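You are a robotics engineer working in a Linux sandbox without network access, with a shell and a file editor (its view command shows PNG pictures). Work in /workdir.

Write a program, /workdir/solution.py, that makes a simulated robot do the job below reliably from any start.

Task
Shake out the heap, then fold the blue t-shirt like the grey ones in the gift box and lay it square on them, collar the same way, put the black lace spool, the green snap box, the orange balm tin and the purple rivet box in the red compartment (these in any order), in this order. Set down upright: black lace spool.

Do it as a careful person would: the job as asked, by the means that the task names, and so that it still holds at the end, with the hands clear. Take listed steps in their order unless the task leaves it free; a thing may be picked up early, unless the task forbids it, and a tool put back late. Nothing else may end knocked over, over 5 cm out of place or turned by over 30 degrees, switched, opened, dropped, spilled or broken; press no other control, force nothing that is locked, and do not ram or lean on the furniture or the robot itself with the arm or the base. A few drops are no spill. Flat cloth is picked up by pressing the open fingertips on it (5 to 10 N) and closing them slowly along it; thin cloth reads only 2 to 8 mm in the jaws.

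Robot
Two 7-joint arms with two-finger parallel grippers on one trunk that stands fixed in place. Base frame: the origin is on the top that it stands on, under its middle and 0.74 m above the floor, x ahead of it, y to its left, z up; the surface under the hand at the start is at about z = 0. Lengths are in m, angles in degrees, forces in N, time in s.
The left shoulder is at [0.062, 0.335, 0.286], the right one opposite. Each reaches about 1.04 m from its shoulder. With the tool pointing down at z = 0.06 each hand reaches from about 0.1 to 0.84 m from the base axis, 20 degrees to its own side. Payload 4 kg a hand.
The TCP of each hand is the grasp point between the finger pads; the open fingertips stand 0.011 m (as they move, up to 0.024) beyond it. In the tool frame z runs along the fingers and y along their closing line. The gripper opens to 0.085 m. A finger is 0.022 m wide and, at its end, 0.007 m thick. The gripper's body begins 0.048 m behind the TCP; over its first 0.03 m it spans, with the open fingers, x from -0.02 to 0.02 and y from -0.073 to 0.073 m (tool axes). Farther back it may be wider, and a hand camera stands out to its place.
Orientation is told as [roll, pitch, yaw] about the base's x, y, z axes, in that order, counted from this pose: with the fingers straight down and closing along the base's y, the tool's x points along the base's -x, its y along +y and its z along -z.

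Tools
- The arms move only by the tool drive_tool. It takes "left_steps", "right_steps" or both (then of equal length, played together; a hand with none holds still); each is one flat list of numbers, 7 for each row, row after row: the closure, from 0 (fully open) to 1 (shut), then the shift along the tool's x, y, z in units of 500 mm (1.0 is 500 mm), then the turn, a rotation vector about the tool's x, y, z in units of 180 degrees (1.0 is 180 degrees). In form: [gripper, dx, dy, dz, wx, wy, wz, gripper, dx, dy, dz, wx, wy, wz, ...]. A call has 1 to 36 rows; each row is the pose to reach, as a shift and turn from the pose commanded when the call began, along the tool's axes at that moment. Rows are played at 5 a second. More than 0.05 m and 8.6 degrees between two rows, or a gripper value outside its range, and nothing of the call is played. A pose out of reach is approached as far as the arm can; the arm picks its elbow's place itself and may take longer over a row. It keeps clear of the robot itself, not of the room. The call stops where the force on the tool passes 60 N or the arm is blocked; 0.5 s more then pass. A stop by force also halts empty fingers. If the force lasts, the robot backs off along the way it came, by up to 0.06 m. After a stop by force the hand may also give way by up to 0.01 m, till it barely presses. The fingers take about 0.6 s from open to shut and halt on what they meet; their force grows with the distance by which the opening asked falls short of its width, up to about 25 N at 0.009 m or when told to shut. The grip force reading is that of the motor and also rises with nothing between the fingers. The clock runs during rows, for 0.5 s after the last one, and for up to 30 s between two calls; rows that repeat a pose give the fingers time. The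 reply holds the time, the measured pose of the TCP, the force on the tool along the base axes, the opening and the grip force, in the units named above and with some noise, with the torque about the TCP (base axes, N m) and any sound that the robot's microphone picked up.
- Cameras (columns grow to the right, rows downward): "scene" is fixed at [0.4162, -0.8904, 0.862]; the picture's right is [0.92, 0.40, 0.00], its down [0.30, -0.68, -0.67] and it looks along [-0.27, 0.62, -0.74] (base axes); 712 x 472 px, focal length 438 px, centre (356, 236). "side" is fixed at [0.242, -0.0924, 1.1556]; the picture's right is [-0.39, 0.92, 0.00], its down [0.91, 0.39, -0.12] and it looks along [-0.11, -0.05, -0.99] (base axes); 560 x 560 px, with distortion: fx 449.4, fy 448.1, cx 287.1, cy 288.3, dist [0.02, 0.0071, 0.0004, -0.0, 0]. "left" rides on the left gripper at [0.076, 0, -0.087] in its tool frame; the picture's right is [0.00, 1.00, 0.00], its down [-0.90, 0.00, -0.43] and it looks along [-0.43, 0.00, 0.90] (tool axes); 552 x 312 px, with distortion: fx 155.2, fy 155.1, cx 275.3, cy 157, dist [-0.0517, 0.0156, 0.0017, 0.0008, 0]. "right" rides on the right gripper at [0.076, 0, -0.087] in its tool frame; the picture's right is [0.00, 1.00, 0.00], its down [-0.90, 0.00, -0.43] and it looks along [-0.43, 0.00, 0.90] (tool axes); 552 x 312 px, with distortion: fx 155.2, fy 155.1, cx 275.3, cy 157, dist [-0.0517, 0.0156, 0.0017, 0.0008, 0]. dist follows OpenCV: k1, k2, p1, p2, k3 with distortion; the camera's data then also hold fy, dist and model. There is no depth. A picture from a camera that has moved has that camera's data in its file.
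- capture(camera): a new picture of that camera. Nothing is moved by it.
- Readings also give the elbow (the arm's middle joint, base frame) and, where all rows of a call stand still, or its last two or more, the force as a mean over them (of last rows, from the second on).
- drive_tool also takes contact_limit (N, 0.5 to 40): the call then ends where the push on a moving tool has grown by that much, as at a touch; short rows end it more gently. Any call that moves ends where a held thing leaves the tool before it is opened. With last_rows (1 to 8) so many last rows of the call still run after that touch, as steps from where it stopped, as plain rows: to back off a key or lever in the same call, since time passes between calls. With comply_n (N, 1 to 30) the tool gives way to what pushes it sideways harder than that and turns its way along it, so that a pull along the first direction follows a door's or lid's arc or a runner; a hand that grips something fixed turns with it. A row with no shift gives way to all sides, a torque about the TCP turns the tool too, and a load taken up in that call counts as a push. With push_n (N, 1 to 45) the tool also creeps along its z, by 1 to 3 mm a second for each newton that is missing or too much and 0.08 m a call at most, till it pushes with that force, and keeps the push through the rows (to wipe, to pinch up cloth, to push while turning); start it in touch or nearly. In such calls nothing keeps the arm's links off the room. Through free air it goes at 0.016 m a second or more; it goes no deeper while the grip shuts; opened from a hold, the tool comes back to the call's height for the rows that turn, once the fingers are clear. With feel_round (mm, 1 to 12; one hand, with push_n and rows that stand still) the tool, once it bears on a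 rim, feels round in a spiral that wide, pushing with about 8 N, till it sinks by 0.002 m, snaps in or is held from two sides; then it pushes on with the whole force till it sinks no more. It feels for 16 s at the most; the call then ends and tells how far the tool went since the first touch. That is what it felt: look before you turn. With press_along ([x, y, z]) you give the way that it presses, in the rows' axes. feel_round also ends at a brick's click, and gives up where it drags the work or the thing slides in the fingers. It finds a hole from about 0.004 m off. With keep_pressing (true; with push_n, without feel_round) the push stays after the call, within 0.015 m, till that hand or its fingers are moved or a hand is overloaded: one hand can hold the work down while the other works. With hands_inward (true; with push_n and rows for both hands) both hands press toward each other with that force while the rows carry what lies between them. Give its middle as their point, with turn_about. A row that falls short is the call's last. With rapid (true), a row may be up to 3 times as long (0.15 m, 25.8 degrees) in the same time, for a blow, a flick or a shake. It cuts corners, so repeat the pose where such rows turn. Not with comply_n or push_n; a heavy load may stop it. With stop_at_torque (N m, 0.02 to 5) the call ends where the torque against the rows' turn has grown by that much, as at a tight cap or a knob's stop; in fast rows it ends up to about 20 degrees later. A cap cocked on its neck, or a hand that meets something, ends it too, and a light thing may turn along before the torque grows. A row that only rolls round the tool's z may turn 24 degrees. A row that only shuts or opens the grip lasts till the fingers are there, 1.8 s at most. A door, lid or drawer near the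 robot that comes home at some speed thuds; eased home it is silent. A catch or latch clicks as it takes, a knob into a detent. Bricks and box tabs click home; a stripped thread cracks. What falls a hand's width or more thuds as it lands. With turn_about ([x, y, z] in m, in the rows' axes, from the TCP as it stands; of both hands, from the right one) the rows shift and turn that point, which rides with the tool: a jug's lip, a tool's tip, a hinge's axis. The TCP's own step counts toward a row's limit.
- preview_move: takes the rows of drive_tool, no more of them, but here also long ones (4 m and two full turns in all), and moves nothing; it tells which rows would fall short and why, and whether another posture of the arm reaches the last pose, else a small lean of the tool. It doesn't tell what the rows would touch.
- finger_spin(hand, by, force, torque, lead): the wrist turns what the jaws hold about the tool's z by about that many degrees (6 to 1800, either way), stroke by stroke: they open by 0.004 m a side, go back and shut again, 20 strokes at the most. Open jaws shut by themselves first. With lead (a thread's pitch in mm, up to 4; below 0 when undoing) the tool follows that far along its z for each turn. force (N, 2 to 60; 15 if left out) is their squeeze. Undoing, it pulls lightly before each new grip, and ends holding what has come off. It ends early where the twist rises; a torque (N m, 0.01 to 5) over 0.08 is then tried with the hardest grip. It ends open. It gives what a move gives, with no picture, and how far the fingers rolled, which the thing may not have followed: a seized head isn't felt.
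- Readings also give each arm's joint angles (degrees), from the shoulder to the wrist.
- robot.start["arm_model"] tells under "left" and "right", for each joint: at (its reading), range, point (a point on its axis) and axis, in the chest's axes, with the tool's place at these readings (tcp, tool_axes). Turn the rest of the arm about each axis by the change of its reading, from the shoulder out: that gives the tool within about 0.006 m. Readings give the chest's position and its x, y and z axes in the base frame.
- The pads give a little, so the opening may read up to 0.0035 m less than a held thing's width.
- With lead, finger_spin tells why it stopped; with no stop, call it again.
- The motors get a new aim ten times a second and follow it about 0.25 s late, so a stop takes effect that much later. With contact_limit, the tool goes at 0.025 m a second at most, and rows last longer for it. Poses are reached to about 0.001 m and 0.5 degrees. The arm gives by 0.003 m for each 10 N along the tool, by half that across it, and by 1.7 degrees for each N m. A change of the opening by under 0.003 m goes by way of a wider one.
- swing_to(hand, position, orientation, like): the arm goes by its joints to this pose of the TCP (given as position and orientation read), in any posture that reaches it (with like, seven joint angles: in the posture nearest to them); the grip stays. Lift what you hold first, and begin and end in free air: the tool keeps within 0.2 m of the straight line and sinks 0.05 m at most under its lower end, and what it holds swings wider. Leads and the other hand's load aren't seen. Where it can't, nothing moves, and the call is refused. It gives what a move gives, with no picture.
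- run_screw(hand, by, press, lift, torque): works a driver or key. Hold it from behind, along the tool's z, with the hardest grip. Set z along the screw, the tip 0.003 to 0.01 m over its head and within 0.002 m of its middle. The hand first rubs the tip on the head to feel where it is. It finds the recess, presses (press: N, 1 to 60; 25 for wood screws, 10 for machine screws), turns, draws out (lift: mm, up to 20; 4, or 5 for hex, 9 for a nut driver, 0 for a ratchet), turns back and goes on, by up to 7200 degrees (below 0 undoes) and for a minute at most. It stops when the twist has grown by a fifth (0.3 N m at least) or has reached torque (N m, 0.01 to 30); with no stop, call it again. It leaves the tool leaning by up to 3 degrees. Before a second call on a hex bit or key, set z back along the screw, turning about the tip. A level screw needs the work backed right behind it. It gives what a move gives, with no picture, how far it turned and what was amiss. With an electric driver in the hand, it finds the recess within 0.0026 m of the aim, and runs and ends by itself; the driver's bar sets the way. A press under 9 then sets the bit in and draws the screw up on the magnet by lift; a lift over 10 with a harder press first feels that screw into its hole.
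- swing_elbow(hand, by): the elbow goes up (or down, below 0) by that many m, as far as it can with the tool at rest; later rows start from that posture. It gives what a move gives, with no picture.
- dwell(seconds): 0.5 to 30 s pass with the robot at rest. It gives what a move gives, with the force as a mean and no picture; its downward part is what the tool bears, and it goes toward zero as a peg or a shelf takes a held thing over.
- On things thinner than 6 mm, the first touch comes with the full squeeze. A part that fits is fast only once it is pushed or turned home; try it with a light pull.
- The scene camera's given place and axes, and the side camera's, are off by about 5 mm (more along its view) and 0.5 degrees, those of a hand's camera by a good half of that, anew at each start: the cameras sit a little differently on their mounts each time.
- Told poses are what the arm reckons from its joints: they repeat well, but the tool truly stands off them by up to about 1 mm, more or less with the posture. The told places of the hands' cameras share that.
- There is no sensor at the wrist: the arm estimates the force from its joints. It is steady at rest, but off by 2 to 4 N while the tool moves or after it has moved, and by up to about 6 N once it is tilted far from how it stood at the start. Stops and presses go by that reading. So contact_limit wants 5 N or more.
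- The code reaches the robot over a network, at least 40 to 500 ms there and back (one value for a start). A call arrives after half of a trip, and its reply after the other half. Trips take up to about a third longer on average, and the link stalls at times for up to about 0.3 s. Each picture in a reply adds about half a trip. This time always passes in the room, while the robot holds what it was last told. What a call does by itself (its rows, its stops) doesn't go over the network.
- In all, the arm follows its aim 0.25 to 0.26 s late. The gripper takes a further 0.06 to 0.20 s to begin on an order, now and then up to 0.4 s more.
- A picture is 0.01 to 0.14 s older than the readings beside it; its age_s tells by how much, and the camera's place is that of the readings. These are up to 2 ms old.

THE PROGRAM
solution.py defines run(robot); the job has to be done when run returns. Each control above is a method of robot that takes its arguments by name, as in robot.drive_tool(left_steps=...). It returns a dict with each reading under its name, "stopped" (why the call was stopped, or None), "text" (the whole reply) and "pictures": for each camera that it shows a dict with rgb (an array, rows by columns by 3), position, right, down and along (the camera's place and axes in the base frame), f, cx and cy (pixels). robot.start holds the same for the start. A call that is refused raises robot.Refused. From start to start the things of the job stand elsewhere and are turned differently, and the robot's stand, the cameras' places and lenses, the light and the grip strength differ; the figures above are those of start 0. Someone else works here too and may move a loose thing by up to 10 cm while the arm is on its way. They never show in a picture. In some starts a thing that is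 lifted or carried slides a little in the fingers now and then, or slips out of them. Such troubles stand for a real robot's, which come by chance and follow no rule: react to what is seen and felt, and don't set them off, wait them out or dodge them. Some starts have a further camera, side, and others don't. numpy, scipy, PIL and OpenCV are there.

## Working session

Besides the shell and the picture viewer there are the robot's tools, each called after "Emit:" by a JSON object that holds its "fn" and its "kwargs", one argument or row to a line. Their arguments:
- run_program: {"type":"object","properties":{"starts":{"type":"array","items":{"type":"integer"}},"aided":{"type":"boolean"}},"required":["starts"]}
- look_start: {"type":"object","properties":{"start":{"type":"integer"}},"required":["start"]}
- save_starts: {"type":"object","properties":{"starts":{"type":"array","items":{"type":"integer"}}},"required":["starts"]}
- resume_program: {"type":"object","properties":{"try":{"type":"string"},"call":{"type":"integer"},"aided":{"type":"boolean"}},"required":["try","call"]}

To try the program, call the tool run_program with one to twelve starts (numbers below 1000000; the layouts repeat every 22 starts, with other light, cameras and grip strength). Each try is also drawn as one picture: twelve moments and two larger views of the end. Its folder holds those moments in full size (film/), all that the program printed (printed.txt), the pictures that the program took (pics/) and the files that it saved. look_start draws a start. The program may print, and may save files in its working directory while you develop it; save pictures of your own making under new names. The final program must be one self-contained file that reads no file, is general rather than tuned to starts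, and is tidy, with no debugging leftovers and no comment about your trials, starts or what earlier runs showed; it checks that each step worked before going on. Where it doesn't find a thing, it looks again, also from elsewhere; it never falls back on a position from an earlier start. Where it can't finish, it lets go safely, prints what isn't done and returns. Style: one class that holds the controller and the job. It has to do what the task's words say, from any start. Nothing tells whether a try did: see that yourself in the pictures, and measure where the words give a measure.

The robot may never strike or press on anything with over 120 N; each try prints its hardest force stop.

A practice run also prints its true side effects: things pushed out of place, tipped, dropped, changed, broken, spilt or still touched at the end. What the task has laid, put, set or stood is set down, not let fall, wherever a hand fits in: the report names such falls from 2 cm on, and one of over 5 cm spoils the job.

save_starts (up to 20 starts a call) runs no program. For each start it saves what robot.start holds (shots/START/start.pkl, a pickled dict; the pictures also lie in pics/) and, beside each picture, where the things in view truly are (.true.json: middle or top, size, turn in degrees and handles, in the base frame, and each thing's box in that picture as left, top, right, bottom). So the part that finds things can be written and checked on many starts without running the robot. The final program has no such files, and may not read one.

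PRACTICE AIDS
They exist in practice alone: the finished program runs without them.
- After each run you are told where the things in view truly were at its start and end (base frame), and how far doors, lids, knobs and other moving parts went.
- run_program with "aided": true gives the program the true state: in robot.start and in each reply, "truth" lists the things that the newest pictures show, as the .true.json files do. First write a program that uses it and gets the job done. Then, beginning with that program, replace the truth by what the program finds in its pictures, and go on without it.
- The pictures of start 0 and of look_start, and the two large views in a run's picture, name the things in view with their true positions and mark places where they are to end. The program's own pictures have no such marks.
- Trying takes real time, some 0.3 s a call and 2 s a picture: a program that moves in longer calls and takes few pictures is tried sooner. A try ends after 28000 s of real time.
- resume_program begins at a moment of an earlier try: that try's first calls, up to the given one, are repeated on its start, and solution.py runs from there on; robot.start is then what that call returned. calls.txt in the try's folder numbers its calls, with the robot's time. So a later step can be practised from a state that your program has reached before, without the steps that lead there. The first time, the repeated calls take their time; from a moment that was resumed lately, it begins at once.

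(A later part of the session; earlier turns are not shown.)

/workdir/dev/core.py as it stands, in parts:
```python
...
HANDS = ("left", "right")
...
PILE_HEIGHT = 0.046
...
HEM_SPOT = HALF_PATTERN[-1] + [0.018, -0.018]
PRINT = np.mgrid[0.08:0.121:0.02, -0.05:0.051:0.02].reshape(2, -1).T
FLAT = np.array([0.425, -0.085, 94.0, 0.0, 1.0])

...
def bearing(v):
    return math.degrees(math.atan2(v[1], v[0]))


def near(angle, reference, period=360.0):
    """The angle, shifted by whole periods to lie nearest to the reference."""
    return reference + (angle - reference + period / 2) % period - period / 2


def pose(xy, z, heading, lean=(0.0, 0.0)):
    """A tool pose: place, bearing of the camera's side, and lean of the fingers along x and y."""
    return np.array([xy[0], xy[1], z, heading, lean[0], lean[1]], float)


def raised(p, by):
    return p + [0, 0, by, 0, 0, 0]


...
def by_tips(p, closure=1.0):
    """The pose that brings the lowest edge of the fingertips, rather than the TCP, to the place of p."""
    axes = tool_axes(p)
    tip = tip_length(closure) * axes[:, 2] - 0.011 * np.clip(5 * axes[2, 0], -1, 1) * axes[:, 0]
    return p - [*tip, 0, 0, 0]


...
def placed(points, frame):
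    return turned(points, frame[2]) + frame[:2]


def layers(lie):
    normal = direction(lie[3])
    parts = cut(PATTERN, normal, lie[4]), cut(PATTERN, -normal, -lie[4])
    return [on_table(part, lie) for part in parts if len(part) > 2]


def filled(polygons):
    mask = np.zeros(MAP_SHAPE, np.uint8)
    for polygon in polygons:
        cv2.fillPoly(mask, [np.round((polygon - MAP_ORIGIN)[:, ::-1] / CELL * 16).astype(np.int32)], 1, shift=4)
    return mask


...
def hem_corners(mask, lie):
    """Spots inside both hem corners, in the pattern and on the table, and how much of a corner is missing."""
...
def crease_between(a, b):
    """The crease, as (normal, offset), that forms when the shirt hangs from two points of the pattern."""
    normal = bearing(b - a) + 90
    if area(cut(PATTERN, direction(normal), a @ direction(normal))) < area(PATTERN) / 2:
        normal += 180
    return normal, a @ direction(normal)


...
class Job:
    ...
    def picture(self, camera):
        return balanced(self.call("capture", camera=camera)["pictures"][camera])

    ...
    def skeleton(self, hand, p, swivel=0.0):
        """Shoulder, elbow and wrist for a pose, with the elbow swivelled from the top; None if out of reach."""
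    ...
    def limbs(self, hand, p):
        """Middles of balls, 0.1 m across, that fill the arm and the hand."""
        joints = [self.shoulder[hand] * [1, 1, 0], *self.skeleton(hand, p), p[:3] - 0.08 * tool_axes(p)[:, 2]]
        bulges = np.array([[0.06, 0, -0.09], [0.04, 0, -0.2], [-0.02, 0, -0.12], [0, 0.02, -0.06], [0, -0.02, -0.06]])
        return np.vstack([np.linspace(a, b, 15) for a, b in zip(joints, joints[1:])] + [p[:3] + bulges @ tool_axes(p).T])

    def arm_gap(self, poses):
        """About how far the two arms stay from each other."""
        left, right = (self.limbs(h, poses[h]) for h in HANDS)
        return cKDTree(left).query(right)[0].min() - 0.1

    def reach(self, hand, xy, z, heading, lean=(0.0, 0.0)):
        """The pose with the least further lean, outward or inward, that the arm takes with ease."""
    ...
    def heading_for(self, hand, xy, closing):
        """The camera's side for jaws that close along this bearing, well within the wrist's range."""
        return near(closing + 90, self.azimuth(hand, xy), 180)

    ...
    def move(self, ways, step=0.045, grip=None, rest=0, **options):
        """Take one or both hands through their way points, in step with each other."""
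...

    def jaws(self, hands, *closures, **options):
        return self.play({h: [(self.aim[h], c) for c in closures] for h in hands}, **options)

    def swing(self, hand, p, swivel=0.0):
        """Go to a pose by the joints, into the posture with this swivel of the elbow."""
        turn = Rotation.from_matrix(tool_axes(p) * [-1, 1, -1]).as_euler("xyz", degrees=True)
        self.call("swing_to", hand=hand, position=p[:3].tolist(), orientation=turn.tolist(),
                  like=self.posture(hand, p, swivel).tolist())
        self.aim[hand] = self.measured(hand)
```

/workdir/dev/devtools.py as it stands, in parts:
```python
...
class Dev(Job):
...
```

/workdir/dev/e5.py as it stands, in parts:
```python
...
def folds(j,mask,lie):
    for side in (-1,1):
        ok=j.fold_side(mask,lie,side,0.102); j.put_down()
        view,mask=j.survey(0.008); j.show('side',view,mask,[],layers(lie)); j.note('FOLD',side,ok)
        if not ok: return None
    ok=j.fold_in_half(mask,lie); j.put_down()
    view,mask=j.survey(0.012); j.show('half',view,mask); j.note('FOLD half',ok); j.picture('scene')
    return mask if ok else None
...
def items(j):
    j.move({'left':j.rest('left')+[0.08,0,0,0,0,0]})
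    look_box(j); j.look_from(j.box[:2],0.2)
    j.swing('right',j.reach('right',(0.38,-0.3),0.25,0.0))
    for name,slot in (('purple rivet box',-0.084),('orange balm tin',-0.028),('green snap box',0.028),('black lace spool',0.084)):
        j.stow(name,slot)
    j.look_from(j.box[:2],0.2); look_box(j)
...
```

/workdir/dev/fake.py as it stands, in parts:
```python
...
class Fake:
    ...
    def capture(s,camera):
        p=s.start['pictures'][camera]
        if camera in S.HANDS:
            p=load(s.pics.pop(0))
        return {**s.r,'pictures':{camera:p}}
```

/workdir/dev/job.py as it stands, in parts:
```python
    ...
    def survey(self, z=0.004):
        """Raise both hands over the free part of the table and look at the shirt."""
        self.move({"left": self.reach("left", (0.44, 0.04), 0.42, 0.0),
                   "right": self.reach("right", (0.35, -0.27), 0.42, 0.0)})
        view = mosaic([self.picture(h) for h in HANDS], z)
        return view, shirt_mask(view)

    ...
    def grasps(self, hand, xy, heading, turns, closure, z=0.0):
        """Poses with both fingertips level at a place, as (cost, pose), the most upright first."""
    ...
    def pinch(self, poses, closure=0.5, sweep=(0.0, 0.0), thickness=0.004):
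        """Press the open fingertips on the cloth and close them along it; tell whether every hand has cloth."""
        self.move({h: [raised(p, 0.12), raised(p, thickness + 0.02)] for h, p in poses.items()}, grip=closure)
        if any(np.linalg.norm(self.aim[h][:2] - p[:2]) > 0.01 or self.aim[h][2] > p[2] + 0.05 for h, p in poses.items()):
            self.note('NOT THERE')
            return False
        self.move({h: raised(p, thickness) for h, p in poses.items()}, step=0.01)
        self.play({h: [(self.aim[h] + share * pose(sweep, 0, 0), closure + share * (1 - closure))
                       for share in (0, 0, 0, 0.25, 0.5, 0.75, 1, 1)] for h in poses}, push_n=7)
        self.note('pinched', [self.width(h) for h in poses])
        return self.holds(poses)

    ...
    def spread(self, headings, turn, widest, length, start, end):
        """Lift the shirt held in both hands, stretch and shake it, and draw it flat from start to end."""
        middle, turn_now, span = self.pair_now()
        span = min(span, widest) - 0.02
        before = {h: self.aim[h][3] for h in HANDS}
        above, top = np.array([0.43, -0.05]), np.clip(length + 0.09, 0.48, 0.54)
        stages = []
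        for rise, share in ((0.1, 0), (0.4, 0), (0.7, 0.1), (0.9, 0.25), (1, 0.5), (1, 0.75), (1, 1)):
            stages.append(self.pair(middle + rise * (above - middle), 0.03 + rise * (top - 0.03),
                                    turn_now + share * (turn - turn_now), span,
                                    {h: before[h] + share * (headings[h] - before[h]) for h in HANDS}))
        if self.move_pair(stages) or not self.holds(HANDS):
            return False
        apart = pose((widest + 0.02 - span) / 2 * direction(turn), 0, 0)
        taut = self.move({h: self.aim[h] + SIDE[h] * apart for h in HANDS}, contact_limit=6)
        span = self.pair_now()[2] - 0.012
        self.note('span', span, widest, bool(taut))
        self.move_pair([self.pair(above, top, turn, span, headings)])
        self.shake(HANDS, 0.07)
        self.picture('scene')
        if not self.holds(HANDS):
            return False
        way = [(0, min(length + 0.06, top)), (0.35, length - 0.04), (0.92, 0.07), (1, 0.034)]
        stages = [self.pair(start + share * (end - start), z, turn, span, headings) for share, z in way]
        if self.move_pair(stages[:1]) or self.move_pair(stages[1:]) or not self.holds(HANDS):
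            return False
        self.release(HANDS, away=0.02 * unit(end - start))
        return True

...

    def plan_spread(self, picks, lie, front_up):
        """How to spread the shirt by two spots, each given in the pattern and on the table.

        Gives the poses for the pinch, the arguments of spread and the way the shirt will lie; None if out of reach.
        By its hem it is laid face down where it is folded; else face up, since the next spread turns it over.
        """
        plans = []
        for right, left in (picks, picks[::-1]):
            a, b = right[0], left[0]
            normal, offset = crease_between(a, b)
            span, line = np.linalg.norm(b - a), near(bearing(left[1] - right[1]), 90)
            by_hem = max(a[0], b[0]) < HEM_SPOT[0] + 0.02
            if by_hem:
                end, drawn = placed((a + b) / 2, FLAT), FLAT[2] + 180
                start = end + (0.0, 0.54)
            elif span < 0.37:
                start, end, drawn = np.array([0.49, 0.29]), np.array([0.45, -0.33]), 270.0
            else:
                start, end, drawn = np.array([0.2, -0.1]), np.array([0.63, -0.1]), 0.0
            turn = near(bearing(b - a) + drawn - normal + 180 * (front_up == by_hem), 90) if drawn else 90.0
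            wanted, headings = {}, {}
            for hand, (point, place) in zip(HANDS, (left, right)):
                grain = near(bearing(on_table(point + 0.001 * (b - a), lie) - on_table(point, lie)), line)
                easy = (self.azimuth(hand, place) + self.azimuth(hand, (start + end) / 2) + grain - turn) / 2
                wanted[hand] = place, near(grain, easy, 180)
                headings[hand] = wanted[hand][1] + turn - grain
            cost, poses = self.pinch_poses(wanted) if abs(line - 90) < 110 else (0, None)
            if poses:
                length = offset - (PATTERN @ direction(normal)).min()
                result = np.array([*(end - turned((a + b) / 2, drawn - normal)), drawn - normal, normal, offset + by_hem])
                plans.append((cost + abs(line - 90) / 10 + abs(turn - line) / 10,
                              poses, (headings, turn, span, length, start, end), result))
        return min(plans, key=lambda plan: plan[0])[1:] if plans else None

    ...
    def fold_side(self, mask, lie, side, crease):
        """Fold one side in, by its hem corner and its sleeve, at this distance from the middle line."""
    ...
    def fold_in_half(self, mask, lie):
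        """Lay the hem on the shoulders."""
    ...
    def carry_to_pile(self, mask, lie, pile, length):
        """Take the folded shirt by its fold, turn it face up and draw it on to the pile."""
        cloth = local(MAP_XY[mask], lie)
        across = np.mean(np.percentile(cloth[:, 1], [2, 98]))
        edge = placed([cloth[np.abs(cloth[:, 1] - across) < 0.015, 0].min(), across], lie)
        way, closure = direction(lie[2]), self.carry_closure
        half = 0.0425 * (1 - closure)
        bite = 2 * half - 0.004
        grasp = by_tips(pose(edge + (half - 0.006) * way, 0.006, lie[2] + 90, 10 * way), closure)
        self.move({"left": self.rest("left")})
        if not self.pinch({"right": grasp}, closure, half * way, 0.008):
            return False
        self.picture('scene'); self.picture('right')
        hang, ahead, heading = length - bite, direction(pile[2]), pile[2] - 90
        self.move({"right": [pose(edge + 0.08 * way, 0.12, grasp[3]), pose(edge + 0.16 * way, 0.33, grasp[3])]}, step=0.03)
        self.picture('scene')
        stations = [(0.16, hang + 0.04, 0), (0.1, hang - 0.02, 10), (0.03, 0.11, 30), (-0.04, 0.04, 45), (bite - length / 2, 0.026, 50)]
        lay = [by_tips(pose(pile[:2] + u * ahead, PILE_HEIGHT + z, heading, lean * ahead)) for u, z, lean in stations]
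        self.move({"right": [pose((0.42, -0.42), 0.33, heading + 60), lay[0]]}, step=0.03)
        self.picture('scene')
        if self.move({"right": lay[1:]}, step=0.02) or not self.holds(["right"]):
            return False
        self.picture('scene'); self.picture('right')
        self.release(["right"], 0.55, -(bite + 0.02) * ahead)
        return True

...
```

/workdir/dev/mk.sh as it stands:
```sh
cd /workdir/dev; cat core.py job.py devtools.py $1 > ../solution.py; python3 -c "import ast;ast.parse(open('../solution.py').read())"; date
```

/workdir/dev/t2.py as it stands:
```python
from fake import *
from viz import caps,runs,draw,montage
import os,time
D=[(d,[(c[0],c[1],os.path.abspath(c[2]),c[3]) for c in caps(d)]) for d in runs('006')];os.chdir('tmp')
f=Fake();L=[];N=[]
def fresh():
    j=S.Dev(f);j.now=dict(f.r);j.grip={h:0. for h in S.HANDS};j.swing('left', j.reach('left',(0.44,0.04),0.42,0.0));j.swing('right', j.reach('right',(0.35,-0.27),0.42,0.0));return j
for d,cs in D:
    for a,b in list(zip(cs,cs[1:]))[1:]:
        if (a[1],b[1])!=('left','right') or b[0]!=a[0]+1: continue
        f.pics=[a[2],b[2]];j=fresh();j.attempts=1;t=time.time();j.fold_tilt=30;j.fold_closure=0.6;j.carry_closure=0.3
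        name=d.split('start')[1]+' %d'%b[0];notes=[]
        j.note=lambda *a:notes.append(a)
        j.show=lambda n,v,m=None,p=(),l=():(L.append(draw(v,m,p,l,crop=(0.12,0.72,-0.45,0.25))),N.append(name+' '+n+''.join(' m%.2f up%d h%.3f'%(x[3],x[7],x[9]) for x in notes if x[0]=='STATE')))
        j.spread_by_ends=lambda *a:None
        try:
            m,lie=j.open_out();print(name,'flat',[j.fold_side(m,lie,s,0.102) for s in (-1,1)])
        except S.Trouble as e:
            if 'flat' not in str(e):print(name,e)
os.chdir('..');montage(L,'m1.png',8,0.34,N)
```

```bash
cd /workdir/dev && sed -i 's/        if camera in S.HANDS:$/        if camera in S.HANDS and s.pics:/' fake.py && cat > t6.py <<'E'
from fake import *
import os,time
os.chdir('tmp');f=Fake()
def fresh():
    j=S.Dev(f);j.now=dict(f.r);j.grip={h:0. for h in S.HANDS};j.swing('left', j.reach('left',(0.44,0.04),0.42,0.0));j.swing('right', j.reach('right',(0.35,-0.27),0.42,0.0));j.fold_tilt=30;j.fold_closure=0.6;j.carry_closure=0.3
    o=j.pinch
    def pinch(p,*a): print('  pinch',{h:v.round(2).tolist() for h,v in p.items()});return o(p,*a)
    j.pinch=pinch
    return j
A=lambda j:{h:v.round(2).tolist() for h,v in j.aim.items()}
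rect=lambda lie,u0,u1:S.filled([S.placed(np.array([[u0,-.103],[u0,.103],[u1,.103],[u1,-.103]]),lie)])>0
for d in ([0,0,0],[0.02,-0.02,4],[-0.02,-0.02,-4]):
    lie=S.FLAT+[*d,0,0];print(lie)
    for s in (-1,1): j=fresh();print(j.fold_side(S.filled(S.layers(lie))>0,lie,s,0.102),A(j))
    j=fresh();print(j.fold_in_half(rect(lie,-0.255,0.22),lie),A(j))
for box in ([0.273,-0.534,14],[0.271,-0.599,-13],[0.294,-0.616,-18],[0.319,-0.537,12],[0.305,-0.552,-4]):
    box=np.array(box);j=fresh();print(j.carry_to_pile(rect(lie,-0.015,0.22),lie,np.array([*S.placed([-0.18,0],box),box[2]]),0.235),A(j)['right'])
    f.r['truth']=[dict(name='red compartment',top=[*box[:2],0],yaw=box[2]-90)]+[dict(name=n,centre=[x,0.185,0],yaw=-90) for n,x in (('purple rivet box',0.271),('orange balm tin',0.199),('green snap box',0.127),('black lace spool',0.055))]
    j=fresh();S.items(j)
for x in (0.271,0.199,0.127,0.055): print(j.grasps('right',np.array([x,0.185]),0,(0,),0.5,0.014)[0])
E
python3 t6.py | cut -c1-190;  time python3 t2.py | cut -c1-150
```

```text
[ 4.25e-01 -8.50e-02  9.40e+01  0.00e+00  1.00e+00]
  pinch {'left': [0.62, 0.03, 0.02, -86.0, 0.0, -0.0], 'right': [0.59, -0.31, 0.02, -86.0, 0.0, -0.0]}
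True {'left': [0.4, 0.01, 0.13, -86.0, 29.93, 2.09], 'right': [0.48, -0.32, 0.13, -86.0, 29.93, 2.09]}
  pinch {'left': [0.18, -0.0, 0.02, -86.0, 0.0, -0.0], 'right': [0.29, -0.33, 0.03, -86.0, -1.74, 24.94]}
True {'left': [0.48, 0.02, 0.13, -86.0, -29.93, -2.09], 'right': [0.41, -0.32, 0.13, -86.0, -30.8, 10.38]}
False {'left': [0.44, 0.04, 0.42, 0.0, -0.0, -0.0], 'right': [0.35, -0.27, 0.42, 0.0, -0.0, -0.0]}
[ 0.445 -0.105 98.     0.     1.   ]
  pinch {'left': [0.62, 0.02, 0.02, -82.0, 0.0, -0.0], 'right': [0.62, -0.32, 0.02, -82.0, 0.0, -0.0]}
True {'left': [0.42, -0.01, 0.13, -82.0, 29.71, 4.18], 'right': [0.52, -0.33, 0.13, -82.0, 29.71, 4.18]}
  pinch {'left': [0.19, -0.04, 0.02, -82.0, 0.0, -0.0], 'right': [0.33, -0.36, 0.02, -82.0, 0.0, -0.0]}
True {'left': [0.49, 0.0, 0.13, -82.0, -29.71, -4.18], 'right': [0.44, -0.34, 0.13, -82.0, -29.71, -4.18]}
False {'left': [0.44, 0.04, 0.42, 0.0, -0.0, -0.0], 'right': [0.35, -0.27, 0.42, 0.0, -0.0, -0.0]}
[ 0.405 -0.105 90.     0.     1.   ]
  pinch {'left': [0.62, -0.01, 0.02, -90.0, 0.0, -0.0], 'right': [0.55, -0.34, 0.02, -90.0, -0.0, -0.0]}
WARN t=65.8 {'right limit q4'} {'left': [0.38, -0.01, 0.13, -90.0, 30.0, -0.0], 'right': [0.44, -0.34, 0.13, -90.0, 30.0, -0.0]}
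True {'left': [0.38, -0.0, 0.13, -90.0, 30.0, -0.0], 'right': [0.44, -0.34, 0.13, -90.0, 30.0, -0.0]}
  pinch {'left': [0.16, -0.0, 0.02, -90.0, 0.0, -0.0], 'right': [0.26, -0.34, 0.03, -90.0, -0.0, 35.0]}
True {'left': [0.46, -0.0, 0.13, -90.0, -30.0, 0.0], 'right': [0.37, -0.33, 0.13, -90.0, -30.0, 17.5]}
False {'left': [0.44, 0.04, 0.42, 0.0, -0.0, -0.0], 'right': [0.35, -0.27, 0.42, 0.0, -0.0, -0.0]}
  pinch {'right': [0.4, -0.1, 0.02, 180.0, 0.0, 10.0]}
WARN t=89.4 {'right limit q7'} {'right': [0.4, -0.1, 0.03, 180.0, 0.0, 10.0]}
WARN t=91.8 {'right limit q7'} {'right': [0.4, -0.07, 0.03, 180.0, 0.0, 10.0]}
True [-0.05, -0.62, 0.18, -76.0, 48.51, 12.1]
  pinch {'right': [0.4, -0.1, 0.02, 180.0, 0.0, 10.0]}
WARN t=206.0 {'right limit q7'} {'right': [0.4, -0.1, 0.03, 180.0, 0.0, 10.0]}
WARN t=208.4 {'right limit q7'} {'right': [0.4, -0.07, 0.03, 180.0, 0.0, 10.0]}
True [-0.06, -0.52, 0.18, -103.0, 48.72, -11.25]
  pinch {'right': [0.4, -0.1, 0.02, 180.0, 0.0, 10.0]}
WARN t=326.4 {'right limit q7'} {'right': [0.4, -0.1, 0.03, 180.0, 0.0, 10.0]}
WARN t=328.8 {'right limit q7'} {'right': [0.4, -0.07, 0.03, 180.0, 0.0, 10.0]}
WARN t=345.6 {'right limit q4'} {'right': [0.05, -0.54, 0.09, -108.0, 47.55, -15.45]}
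True [-0.03, -0.51, 0.18, -108.0, 47.55, -15.45]
  pinch {'right': [0.4, -0.1, 0.02, 180.0, 0.0, 10.0]}
WARN t=447.2 {'right limit q7'} {'right': [0.4, -0.1, 0.03, 180.0, 0.0, 10.0]}
WARN t=449.6 {'right limit q7'} {'right': [0.4, -0.07, 0.03, 180.0, 0.0, 10.0]}
True [-0.01, -0.61, 0.18, -78.0, 48.91, 10.4]
  pinch {'right': [0.4, -0.1, 0.02, 180.0, 0.0, 10.0]}
WARN t=563.2 {'right limit q7'} {'right': [0.4, -0.1, 0.03, 180.0, 0.0, 10.0]}
WARN t=565.6 {'right limit q7'} {'right': [0.4, -0.07, 0.03, 180.0, 0.0, 10.0]}
True [-0.03, -0.53, 0.18, -94.0, 49.88, -3.49]
(0.0, array([0.271     , 0.185     , 0.03592964, 0.        , 0.        ,
       0.        ]))
(0.0, array([0.199     , 0.185     , 0.03592964, 0.        , 0.        ,
       0.        ]))
(11.0, array([  0.12140249,   0.185     ,   0.03725494,   0.        ,
       -10.        ,  -0.        ]))
(24.0, array([  0.05216376,   0.185     ,   0.03836934,   0.        ,
       -20.        ,  -0.        ]))
WARN t=28.6 {'gap'} {'left': [0.29, -0.35, 0.12, 0.0, 7.84, -22.68], 'right': [0.61, -0.35, 0.12, 160.0, 0.0, 0.0]}
WARN t=277.4 {'gap'} {'left': [0.28, -0.35, 0.12, 0.0, 7.52, -22.79], 'right': [0.62, -0.35, 0.12, 160.0, 4.0, 0.0]}
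WARN t=337.4 {'gap'} {'left': [0.28, -0.35, 0.12, 0.0, 7.52, -22.79], 'right': [0.62, -0.35, 0.12, 160.0, 4.0, 0.0]}
2 94 flat [True, True]
WARN t=563.2 {'gap'} {'left': [0.35, -0.34, 0.05, -23.7, 4.58, -2.01], 'right': [0.61, -0.3, 0.05, 6.3, 19.88, 2.19]}
WARN t=584.6 {'gap'} {'left': [0.28, -0.36, 0.12, 4.0, 7.56, -22.78], 'right': [0.55, -0.34, 0.12, 4.0, -0.0, 0.0]}
WARN t=698.4 {'gap'} {'left': [0.29, -0.35, 0.12, 4.0, 7.75, -22.71], 'right': [0.6, -0.33, 0.12, 162.07, -0.0, 0.0]}
7 66 the right hand cannot reach [0.68 0.29]
7 94 flat [True, True]
WARN t=875.0 {'gap'} {'left': [0.56, -0.33, 0.03, 0.0, 43.66, -57.26], 'right': [0.34, -0.33, 0.03, 0.0, 0.0, 0.0]}
WARN t=908.6 {'gap'} {'left': [0.28, -0.35, 0.12, 0.0, 7.55, -22.78], 'right': [0.62, -0.35, 0.12, 160.0, 4.0, -0.0]}
12 93 flat [True, True]
WARN t=1074.6 {'gap'} {'left': [0.28, -0.35, 0.12, 0.0, 7.54, -22.78], 'right': [0.62, -0.35, 0.12, 160.0, 4.0, 0.0]}
14 80 flat [True, True]
WARN t=1275.0 {'gap'} {'left': [0.29, -0.35, 0.12, 4.0, 7.75, -22.71], 'right': [0.6, -0.33, 0.12, 162.07, -0.0, -0.0]}
real	2m46.659s
user	2m45.033s
sys	0m2.416s
```

```bash
cd /workdir/dev && cat > t7.py <<'E'
from fake import *
import itertools
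f=Fake();j=f.j
lie=S.FLAT
for u,name in ((-0.233,'hem'),(0.17,'end')):
  P=[S.placed([u,v],lie) for v in (0.075,-0.075)];print(name,np.round(P,3).tolist())
  for l,r in (P,P[::-1]):
    G={h:j.grasps(h,xy,j.heading_for(h,xy,lie[2]),(-180,0,180),0.6) for h,xy in zip(S.HANDS,(l,r))}
    print({h:len(g) for h,g in G.items()})
    R=sorted([(round(j.arm_gap({'left':a[1],'right':b[1]}),3),a[1][3:].round().tolist(),b[1][3:].round().tolist()) for a in G['left'] for b in G['right']])[::-1]
    print(R[:5])
E
python3 t7.py
```

```text
hem [[0.366, -0.323], [0.516, -0.312]]
{'left': 10, 'right': 12}
[(np.float64(0.033), [-176.0, 10.0, 1.0], [4.0, -5.0, -0.0]), (np.float64(0.03), [-176.0, 15.0, 1.0], [4.0, 5.0, 0.0]), (np.float64(0.029), [-176.0, 10.0, 1.0], [4.0, -10.0, -1.0]), (np.float64(0.028), [-176.0, 15.0, 1.0], [4.0, 0.0, 0.0]), (np.float64(0.026), [-176.0, 10.0, 1.0], [4.0, 0.0, 0.0])]
{'left': 2, 'right': 9}
[(np.float64(-0.092), [4.0, 35.0, 2.0], [4.0, -25.0, -2.0]), (np.float64(-0.092), [4.0, 35.0, 2.0], [4.0, -30.0, -2.0]), (np.float64(-0.092), [-176.0, 35.0, 2.0], [4.0, -25.0, -2.0]), (np.float64(-0.092), [-176.0, 35.0, 2.0], [4.0, -30.0, -2.0]), (np.float64(-0.093), [4.0, 35.0, 2.0], [4.0, -35.0, -2.0])]
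end [[0.338, 0.079], [0.488, 0.09]]
{'left': 28, 'right': 26}
[(np.float64(0.1), [-176.0, 25.0, 2.0], [4.0, -25.0, -2.0]), (np.float64(0.093), [-176.0, 25.0, 2.0], [4.0, -20.0, -1.0]), (np.float64(0.093), [-176.0, 20.0, 1.0], [4.0, -25.0, -2.0]), (np.float64(0.089), [4.0, 35.0, 2.0], [4.0, -25.0, -2.0]), (np.float64(0.086), [-176.0, 25.0, 2.0], [4.0, -15.0, -1.0])]
{'left': 26, 'right': 30}
[(np.float64(0.114), [4.0, -25.0, -2.0], [184.0, 35.0, 2.0]), (np.float64(0.107), [4.0, -20.0, -1.0], [184.0, 35.0, 2.0]), (np.float64(0.107), [4.0, -25.0, -2.0], [184.0, 30.0, 2.0]), (np.float64(0.1), [4.0, -15.0, -1.0], [184.0, 35.0, 2.0]), (np.float64(0.1), [4.0, -20.0, -1.0], [184.0, 30.0, 2.0])]
```

View /workdir/dev/m1.png

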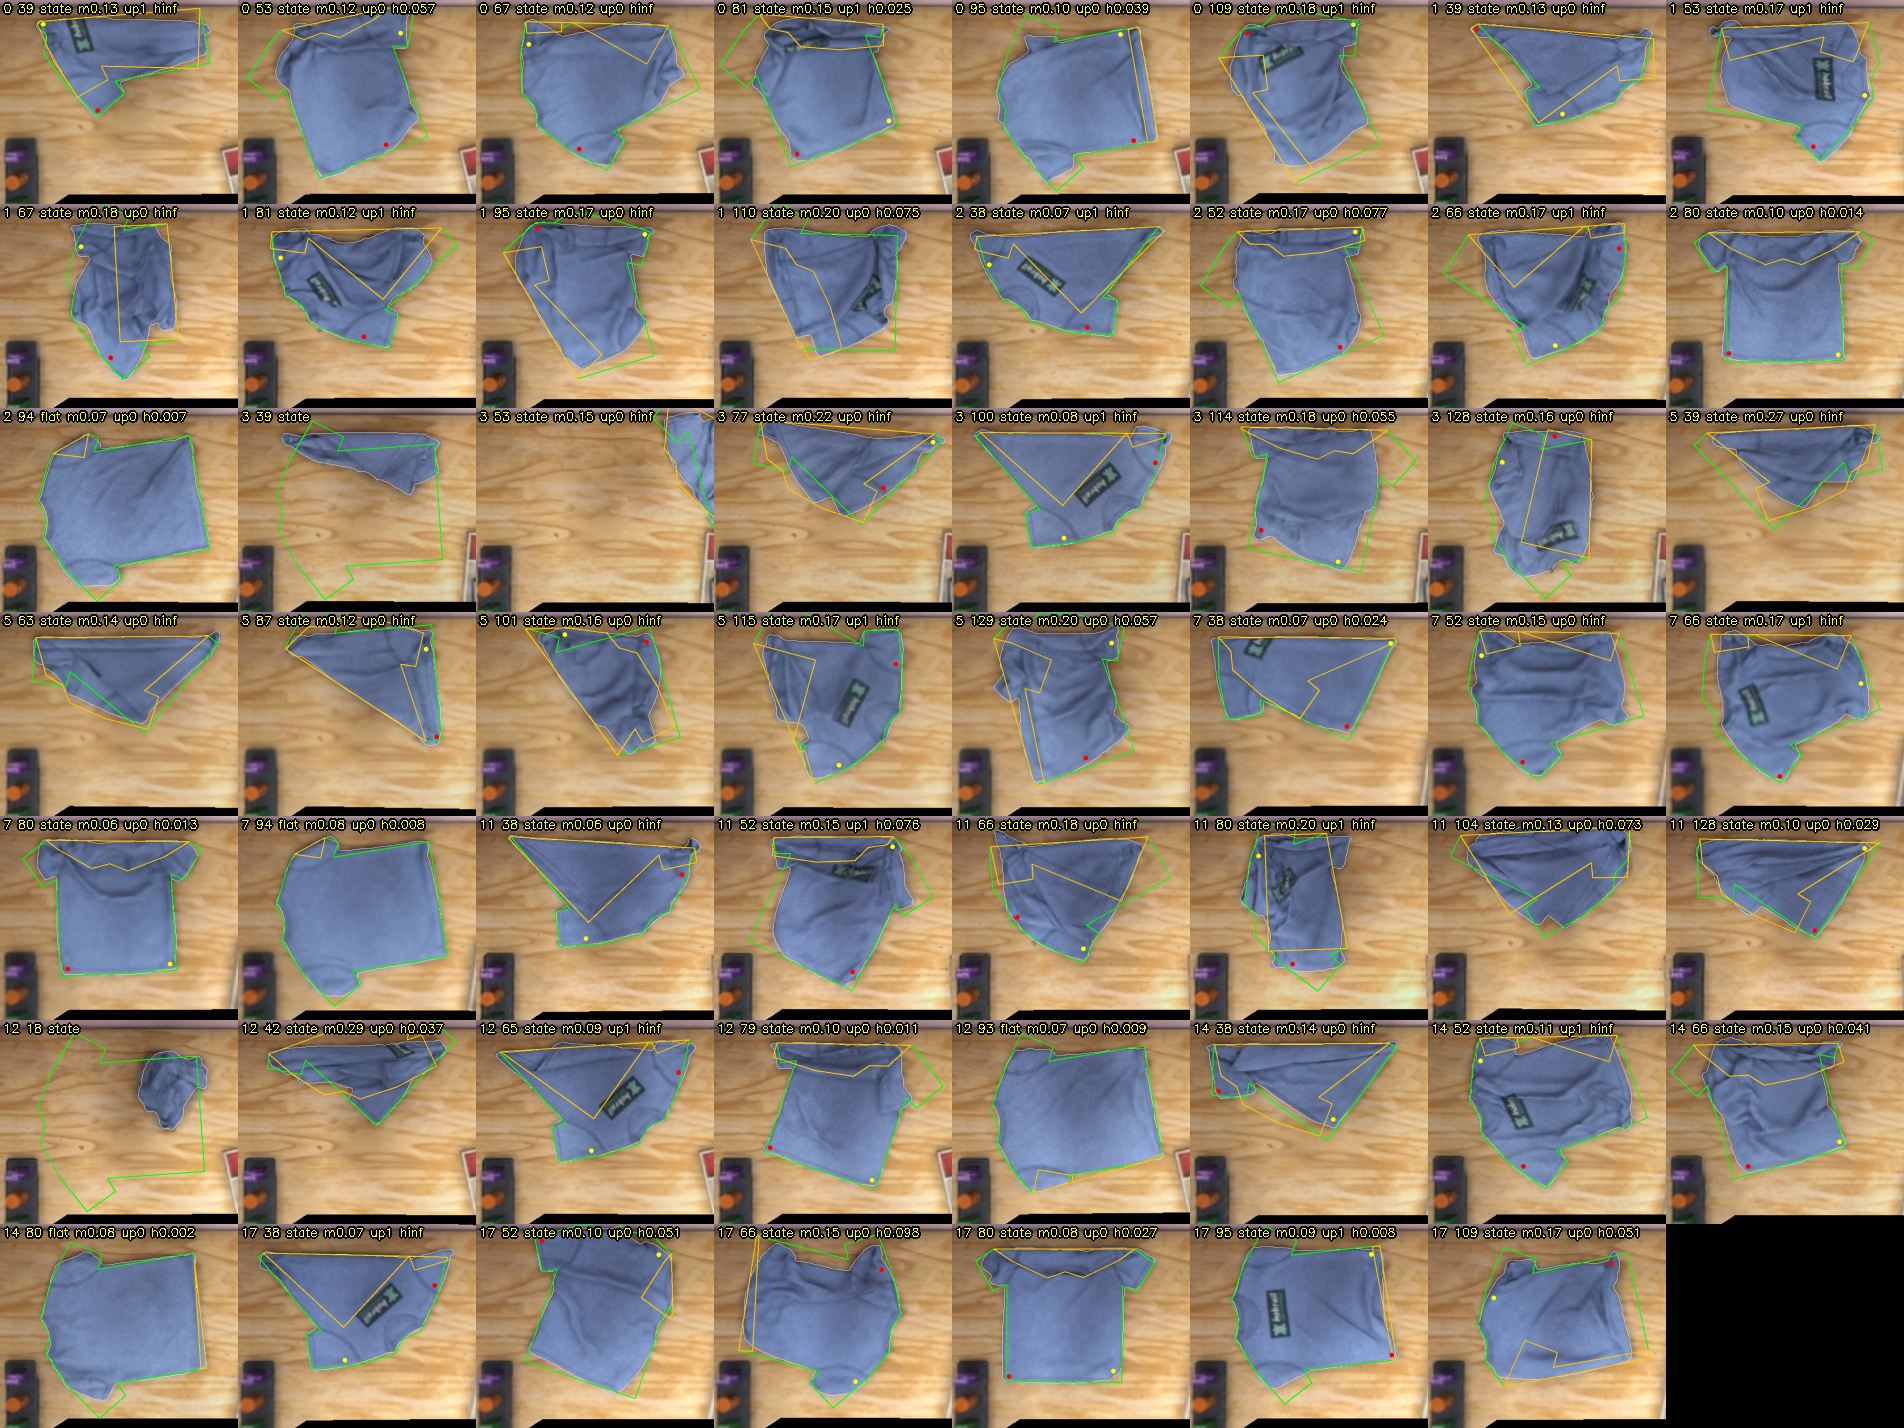

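```bash
cd /workdir/dev && cat > ed.py <<'E'
class Ed:
    def __init__(s,f): s.f=f;s.s=open(f).read()
    def rep(s,a,b,n=1):
        assert s.s.count(a)==n,(s.s.count(a),a);s.s=s.s.replace(a,b);return s
    def cut(s,a,b,new=''):
        assert s.s.count(a)==1,(s.s.count(a),a);i=s.s.index(a);j=s.s.index(b,i) if b else len(s.s);s.s=s.s[:i]+new+s.s[j:];return s
    def save(s): open(s.f,'w').write(s.s)
E
python3 - <<'E'
from ed import Ed
c=Ed('core.py')
c.rep("FLAT = np.array([0.425, -0.085, 94.0, 0.0, 1.0])","FLAT = np.array([0.425, -0.135, -90.0, 0.0, 1.0])")
c.rep("    def jaws(self, hands",'''    def travel(self, goals, **options):
        """Take empty hands to new poses, the left one round the right arm if need be."""
        if len(goals) == 1:
            return self.move(goals, **options)
        best, widest = None, -math.inf
        for aside, share in itertools.product((0.0, 0.1, 0.2), (0.5, 0.2, 0.8)):
            ways = {h: [self.aim[h], self.aim[h] + share * (p - self.aim[h]), p] for h, p in goals.items()}
            ways["left"][1] += pose((0.0, aside), 0, 0)
            paths = [np.vstack([np.linspace(a, b, 6) for a, b in zip(ways[h], ways[h][1:])]) for h in HANDS]
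            gap = min(self.arm_gap(dict(zip(HANDS, poses))) for poses in zip(*paths))
            if gap > widest + 0.005:
                best, widest = ways, gap
            if gap > 0.04:
                break
        return self.move({h: way[1:] for h, way in best.items()}, **options)

    def jaws(self, hands''')
c.rep('''        left, right = (self.limbs(h, poses[h]) for h in HANDS)
''','''        if any(self.skeleton(h, p) is None for h, p in poses.items()):
            return 0.0
        left, right = (self.limbs(h, poses[h]) for h in HANDS)
''')
c.save()
j=Ed('job.py')
j.rep('''        self.move({"left": self.reach("left", (0.44, 0.04), 0.42, 0.0),
                   "right": self.reach("right", (0.35, -0.27), 0.42, 0.0)})''','''        self.travel({"left": self.reach("left", (0.44, 0.02), 0.4, 0.0),
                     "right": self.reach("right", (0.34, -0.27), 0.42, 0.0)})''')
j.rep('''        self.move({h: [raised(p, 0.12), raised(p, thickness + 0.02)] for h, p in poses.items()}, grip=closure)
''','''        self.travel({h: raised(p, 0.1) for h, p in poses.items()}, grip=closure)
        self.move({h: raised(p, thickness + 0.02) for h, p in poses.items()})
''')
j.cut("    def plan_spread(","            wanted, headings = {}, {}",'''    def plan_spread(self, picks, lie, front_up):
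        """How to spread the shirt by two spots, each given in the pattern and on the table.

        Gives the poses for the pinch, the arguments of spread and the way the shirt will lie; None if out of reach.
        """
        plans = []
        for right, left in (picks, picks[::-1]):
            a, b = right[0], left[0]
            normal, offset = crease_between(a, b)
            span, line = np.linalg.norm(b - a), near(bearing(left[1] - right[1]), 90)
            by_hem = max(a[0], b[0]) < HEM_SPOT[0] + 0.02
            if span < 0.39:
                end = placed(HEM_SPOT * [1, 0], FLAT)
                start, drawn, turn = end - (0.0, 0.6), 90.0, 0.0
            else:
                start, end, drawn, turn = np.array([0.2, -0.1]), np.array([0.63, -0.1]), 0.0, 90.0
            turns_over = abs(near(bearing(b - a) + drawn - normal - turn, 0)) > 90
''')
j.rep('''                plans.append((cost + abs(line - 90) / 10 + abs(turn - line) / 10,
                              poses, (headings, turn, span, length, start, end), result))''','''                cost += abs(turn - line) / 10 + (500 if by_hem else 30) * (turns_over != front_up)
                plans.append((cost, poses, (headings, turn, span, length, start, end), result))''')
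j.rep("if abs(line - 90) < 110 else","if abs(line - 85) < 125 else")
j.rep("0.006, lie[2] + 90, 10 * way)","0.006, near(lie[2] + 90, 0), 10 * way)")
j.cut("        stations = [(0.16,","        self.picture('scene')\n        if self.move({\"right\": lay[1:]}",'''        stations = [(0.16, hang + 0.04, 0), (0.1, hang - 0.02, 10), (0.03, 0.11, 30), (-0.005, 0.075, 38),
                    (-0.04, 0.04, 45), (bite - length / 2, 0.026, 50)]
        lay = [by_tips(pose(pile[:2] + u * ahead, PILE_HEIGHT + z, heading, lean * ahead)) for u, z, lean in stations]
        lay = [self.reach("right", p[:2], p[2], p[3], p[4:]) for p in lay]
        self.move({"right": [pose((0.42, -0.45), 0.33, heading / 2), lay[0]]}, step=0.03)
''')
j.save()
E
sed -i 's/for side in (-1,1):/for side in (1,-1):/' e5.py; sh mk.sh e5.py; python3 t6.py | head -36| cut -c1-170; cat > t8.py <<'E'
exec(open('t6.py').read().split("for d in (")[0])
for ang in (-90,-70,-110,90,70,110,0,20,-20):
  for up in (False,True):
    j=fresh();j.pinch=lambda p:S.Job.pinch(j,p);lie=np.array([0.425 if abs(ang)>45 else 0.47,-0.11 if ang<-45 else -0.07,ang,0,1.]);m=S.filled(S.layers(lie))>0;t=time.time()
    plan=j.plan_spread(S.hem_corners(m,lie)[0],lie,up)
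    if plan is None: print(ang,up,None);continue
    print(ang,up,{h:p.round(2).tolist() for h,p in plan[0].items()},j.pinch(plan[0]) and j.spread(*plan[1]),[round(j.aim[h][3]) for h in S.HANDS]);j.survey()
E
python3 t8.py | cut -c1-170
```

```text
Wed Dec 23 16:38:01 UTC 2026
[  0.425  -0.135 -90.      0.      1.   ]
  pinch {'left': [0.28, 0.1, 0.02, -90.0, 0.0, -0.0], 'right': [0.18, -0.23, 0.03, 90.0, -0.0, -30.0]}
True {'left': [0.39, 0.1, 0.13, -90.0, -30.0, 0.0], 'right': [0.48, -0.24, 0.13, 90.0, -30.0, -15.0]}
  pinch {'left': [0.57, 0.1, 0.02, -90.0, 0.0, -0.0], 'right': [0.62, -0.24, 0.02, 90.0, 0.0, 0.0]}
WARN t=27.8 {'right limit q4'} {'left': [0.46, 0.1, 0.13, -90.0, 30.0, 0.0], 'right': [0.42, -0.24, 0.13, 90.0, 28.05, -0.46]}
True {'left': [0.46, 0.1, 0.13, -90.0, 30.0, 0.0], 'right': [0.42, -0.24, 0.13, 90.0, 28.05, -0.46]}
  pinch {'left': [0.35, 0.1, 0.02, -180.0, -0.0, -0.0], 'right': [0.5, 0.1, 0.03, 0.0, -20.0, -0.0]}
WARN t=45.8 {'gap'} {'left': [0.36, -0.34, 0.14, -180.0, 17.55, -8.16], 'right': [0.5, -0.35, 0.14, 0.0, -2.01, 30.46]}
True {'left': [0.36, -0.34, 0.14, -180.0, 17.55, -8.16], 'right': [0.5, -0.35, 0.14, 0.0, -2.01, 30.46]}
[  0.445  -0.155 -86.      0.      1.   ]
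  pinch {'left': [0.28, 0.07, 0.02, -86.0, 0.0, -0.0], 'right': [0.21, -0.27, 0.03, 94.0, 2.44, -34.91]}
WARN t=60.8 {'right room'} {'left': [0.39, 0.08, 0.13, -86.0, -29.93, -2.09], 'right': [0.51, -0.25, 0.13, 94.0, -28.71, -19.55]}
True {'left': [0.39, 0.08, 0.13, -86.0, -29.93, -2.09], 'right': [0.51, -0.25, 0.13, 94.0, -28.71, -19.55]}
  pinch {'left': [0.58, 0.09, 0.02, -86.0, 0.0, -0.0], 'right': [0.62, -0.24, 0.02, 94.0, -0.0, 0.0]}
True {'left': [0.46, 0.08, 0.13, -86.0, 29.93, 2.09], 'right': [0.47, -0.25, 0.13, 94.0, 29.93, 2.09]}
  pinch {'left': [0.35, 0.07, 0.02, -176.0, -0.0, -0.0], 'right': [0.5, 0.08, 0.03, 4.0, -19.95, -1.4]}
True {'left': [0.39, -0.36, 0.14, -176.0, 19.82, -15.02], 'right': [0.53, -0.37, 0.14, 4.0, -12.07, 29.23]}
[  0.405  -0.155 -94.      0.      1.   ]
  pinch {'left': [0.27, 0.09, 0.02, -94.0, -0.0, -0.0], 'right': [0.16, -0.24, 0.03, 86.0, -2.09, -29.93]}
True {'left': [0.39, 0.08, 0.13, -94.0, -29.93, 2.09], 'right': [0.46, -0.26, 0.13, 86.0, -30.97, -12.87]}
  pinch {'left': [0.57, 0.07, 0.02, -94.0, -0.0, -0.0], 'right': [0.62, -0.27, 0.02, 86.0, 0.0, 0.0]}
WARN t=120.6 {'right limit q4'} {'left': [0.46, 0.08, 0.13, -94.0, 29.93, -2.09], 'right': [0.36, -0.25, 0.13, 86.0, 18.19, -4.61]}
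True {'left': [0.46, 0.08, 0.13, -94.0, 29.93, -2.09], 'right': [0.36, -0.25, 0.13, 86.0, 18.19, -4.61]}
  pinch {'left': [0.35, 0.08, 0.02, -184.0, -0.0, 0.0], 'right': [0.49, 0.07, 0.03, -4.0, -19.95, 1.4]}
True {'left': [0.32, -0.35, 0.14, -184.0, 21.3, -18.4], 'right': [0.46, -0.38, 0.14, -4.0, -7.88, 30.62]}
  pinch {'right': [0.4, -0.16, 0.02, -4.0, -0.7, -9.98]}
True [-0.05, -0.62, 0.18, -76.0, 48.51, 12.1]
  pinch {'right': [0.4, -0.16, 0.02, -4.0, -0.7, -9.98]}
True [-0.06, -0.52, 0.18, -103.0, 48.72, -11.25]
  pinch {'right': [0.4, -0.16, 0.02, -4.0, -0.7, -9.98]}
True [-0.03, -0.51, 0.18, -108.0, 47.55, -15.45]
  pinch {'right': [0.4, -0.16, 0.02, -4.0, -0.7, -9.98]}
True [-0.01, -0.61, 0.18, -78.0, 48.91, 10.4]
  pinch {'right': [0.4, -0.16, 0.02, -4.0, -0.7, -9.98]}
True [-0.03, -0.53, 0.18, -94.0, 49.88, -3.49]
(0.0, array([0.271     , 0.185     , 0.03592964, 0.        , 0.        ,Traceback (most recent call last):
  File "/workdir/dev/t8.py", line 7, in <module>
    print(ang,up,{h:p.round(2).tolist() for h,p in plan[0].items()},j.pinch(plan[0]) and j.spread(*plan[1]),[round(j.aim[h][3]) for h in S.HANDS]);j.survey()
                                                                                         ~~~~~~~~^^^^^^^^^^
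  File "/workdir/solution.py", line 686, in spread
    stages = [self.pair(start + share * (end - start), z, turn, span, headings) for share, z in way]
              ~~~~~~~~~^^^^^^^^^^^^^^^^^^^^^^^^^^^^^^^^^^^^^^^^^^^^^^^^^^^^^^^^
  File "/workdir/solution.py", line 625, in pair
    return self.reach_both({h: (middle + SIDE[h] * span / 2 * direction(turn), z, headings[h]) for h in HANDS})
           ~~~~~~~~~~~~~~~^^^^^^^^^^^^^^^^^^^^^^^^^^^^^^^^^^^^^^^^^^^^^^^^^^^^^^^^^^^^^^^^^^^^^^^^^^^^^^^^^^^^^
  File "/workdir/solution.py", line 477, in reach_both
    poses[hand] = self.reach(hand, *goal)
                  ~~~~~~~~~~^^^^^^^^^^^^^
  File "/workdir/solution.py", line 469, in reach
    raise Trouble(f"the {hand} hand cannot reach {np.round(xy, 2)}")
solution.Trouble: the left hand cannot reach [ 0.58 -0.5 ]
```

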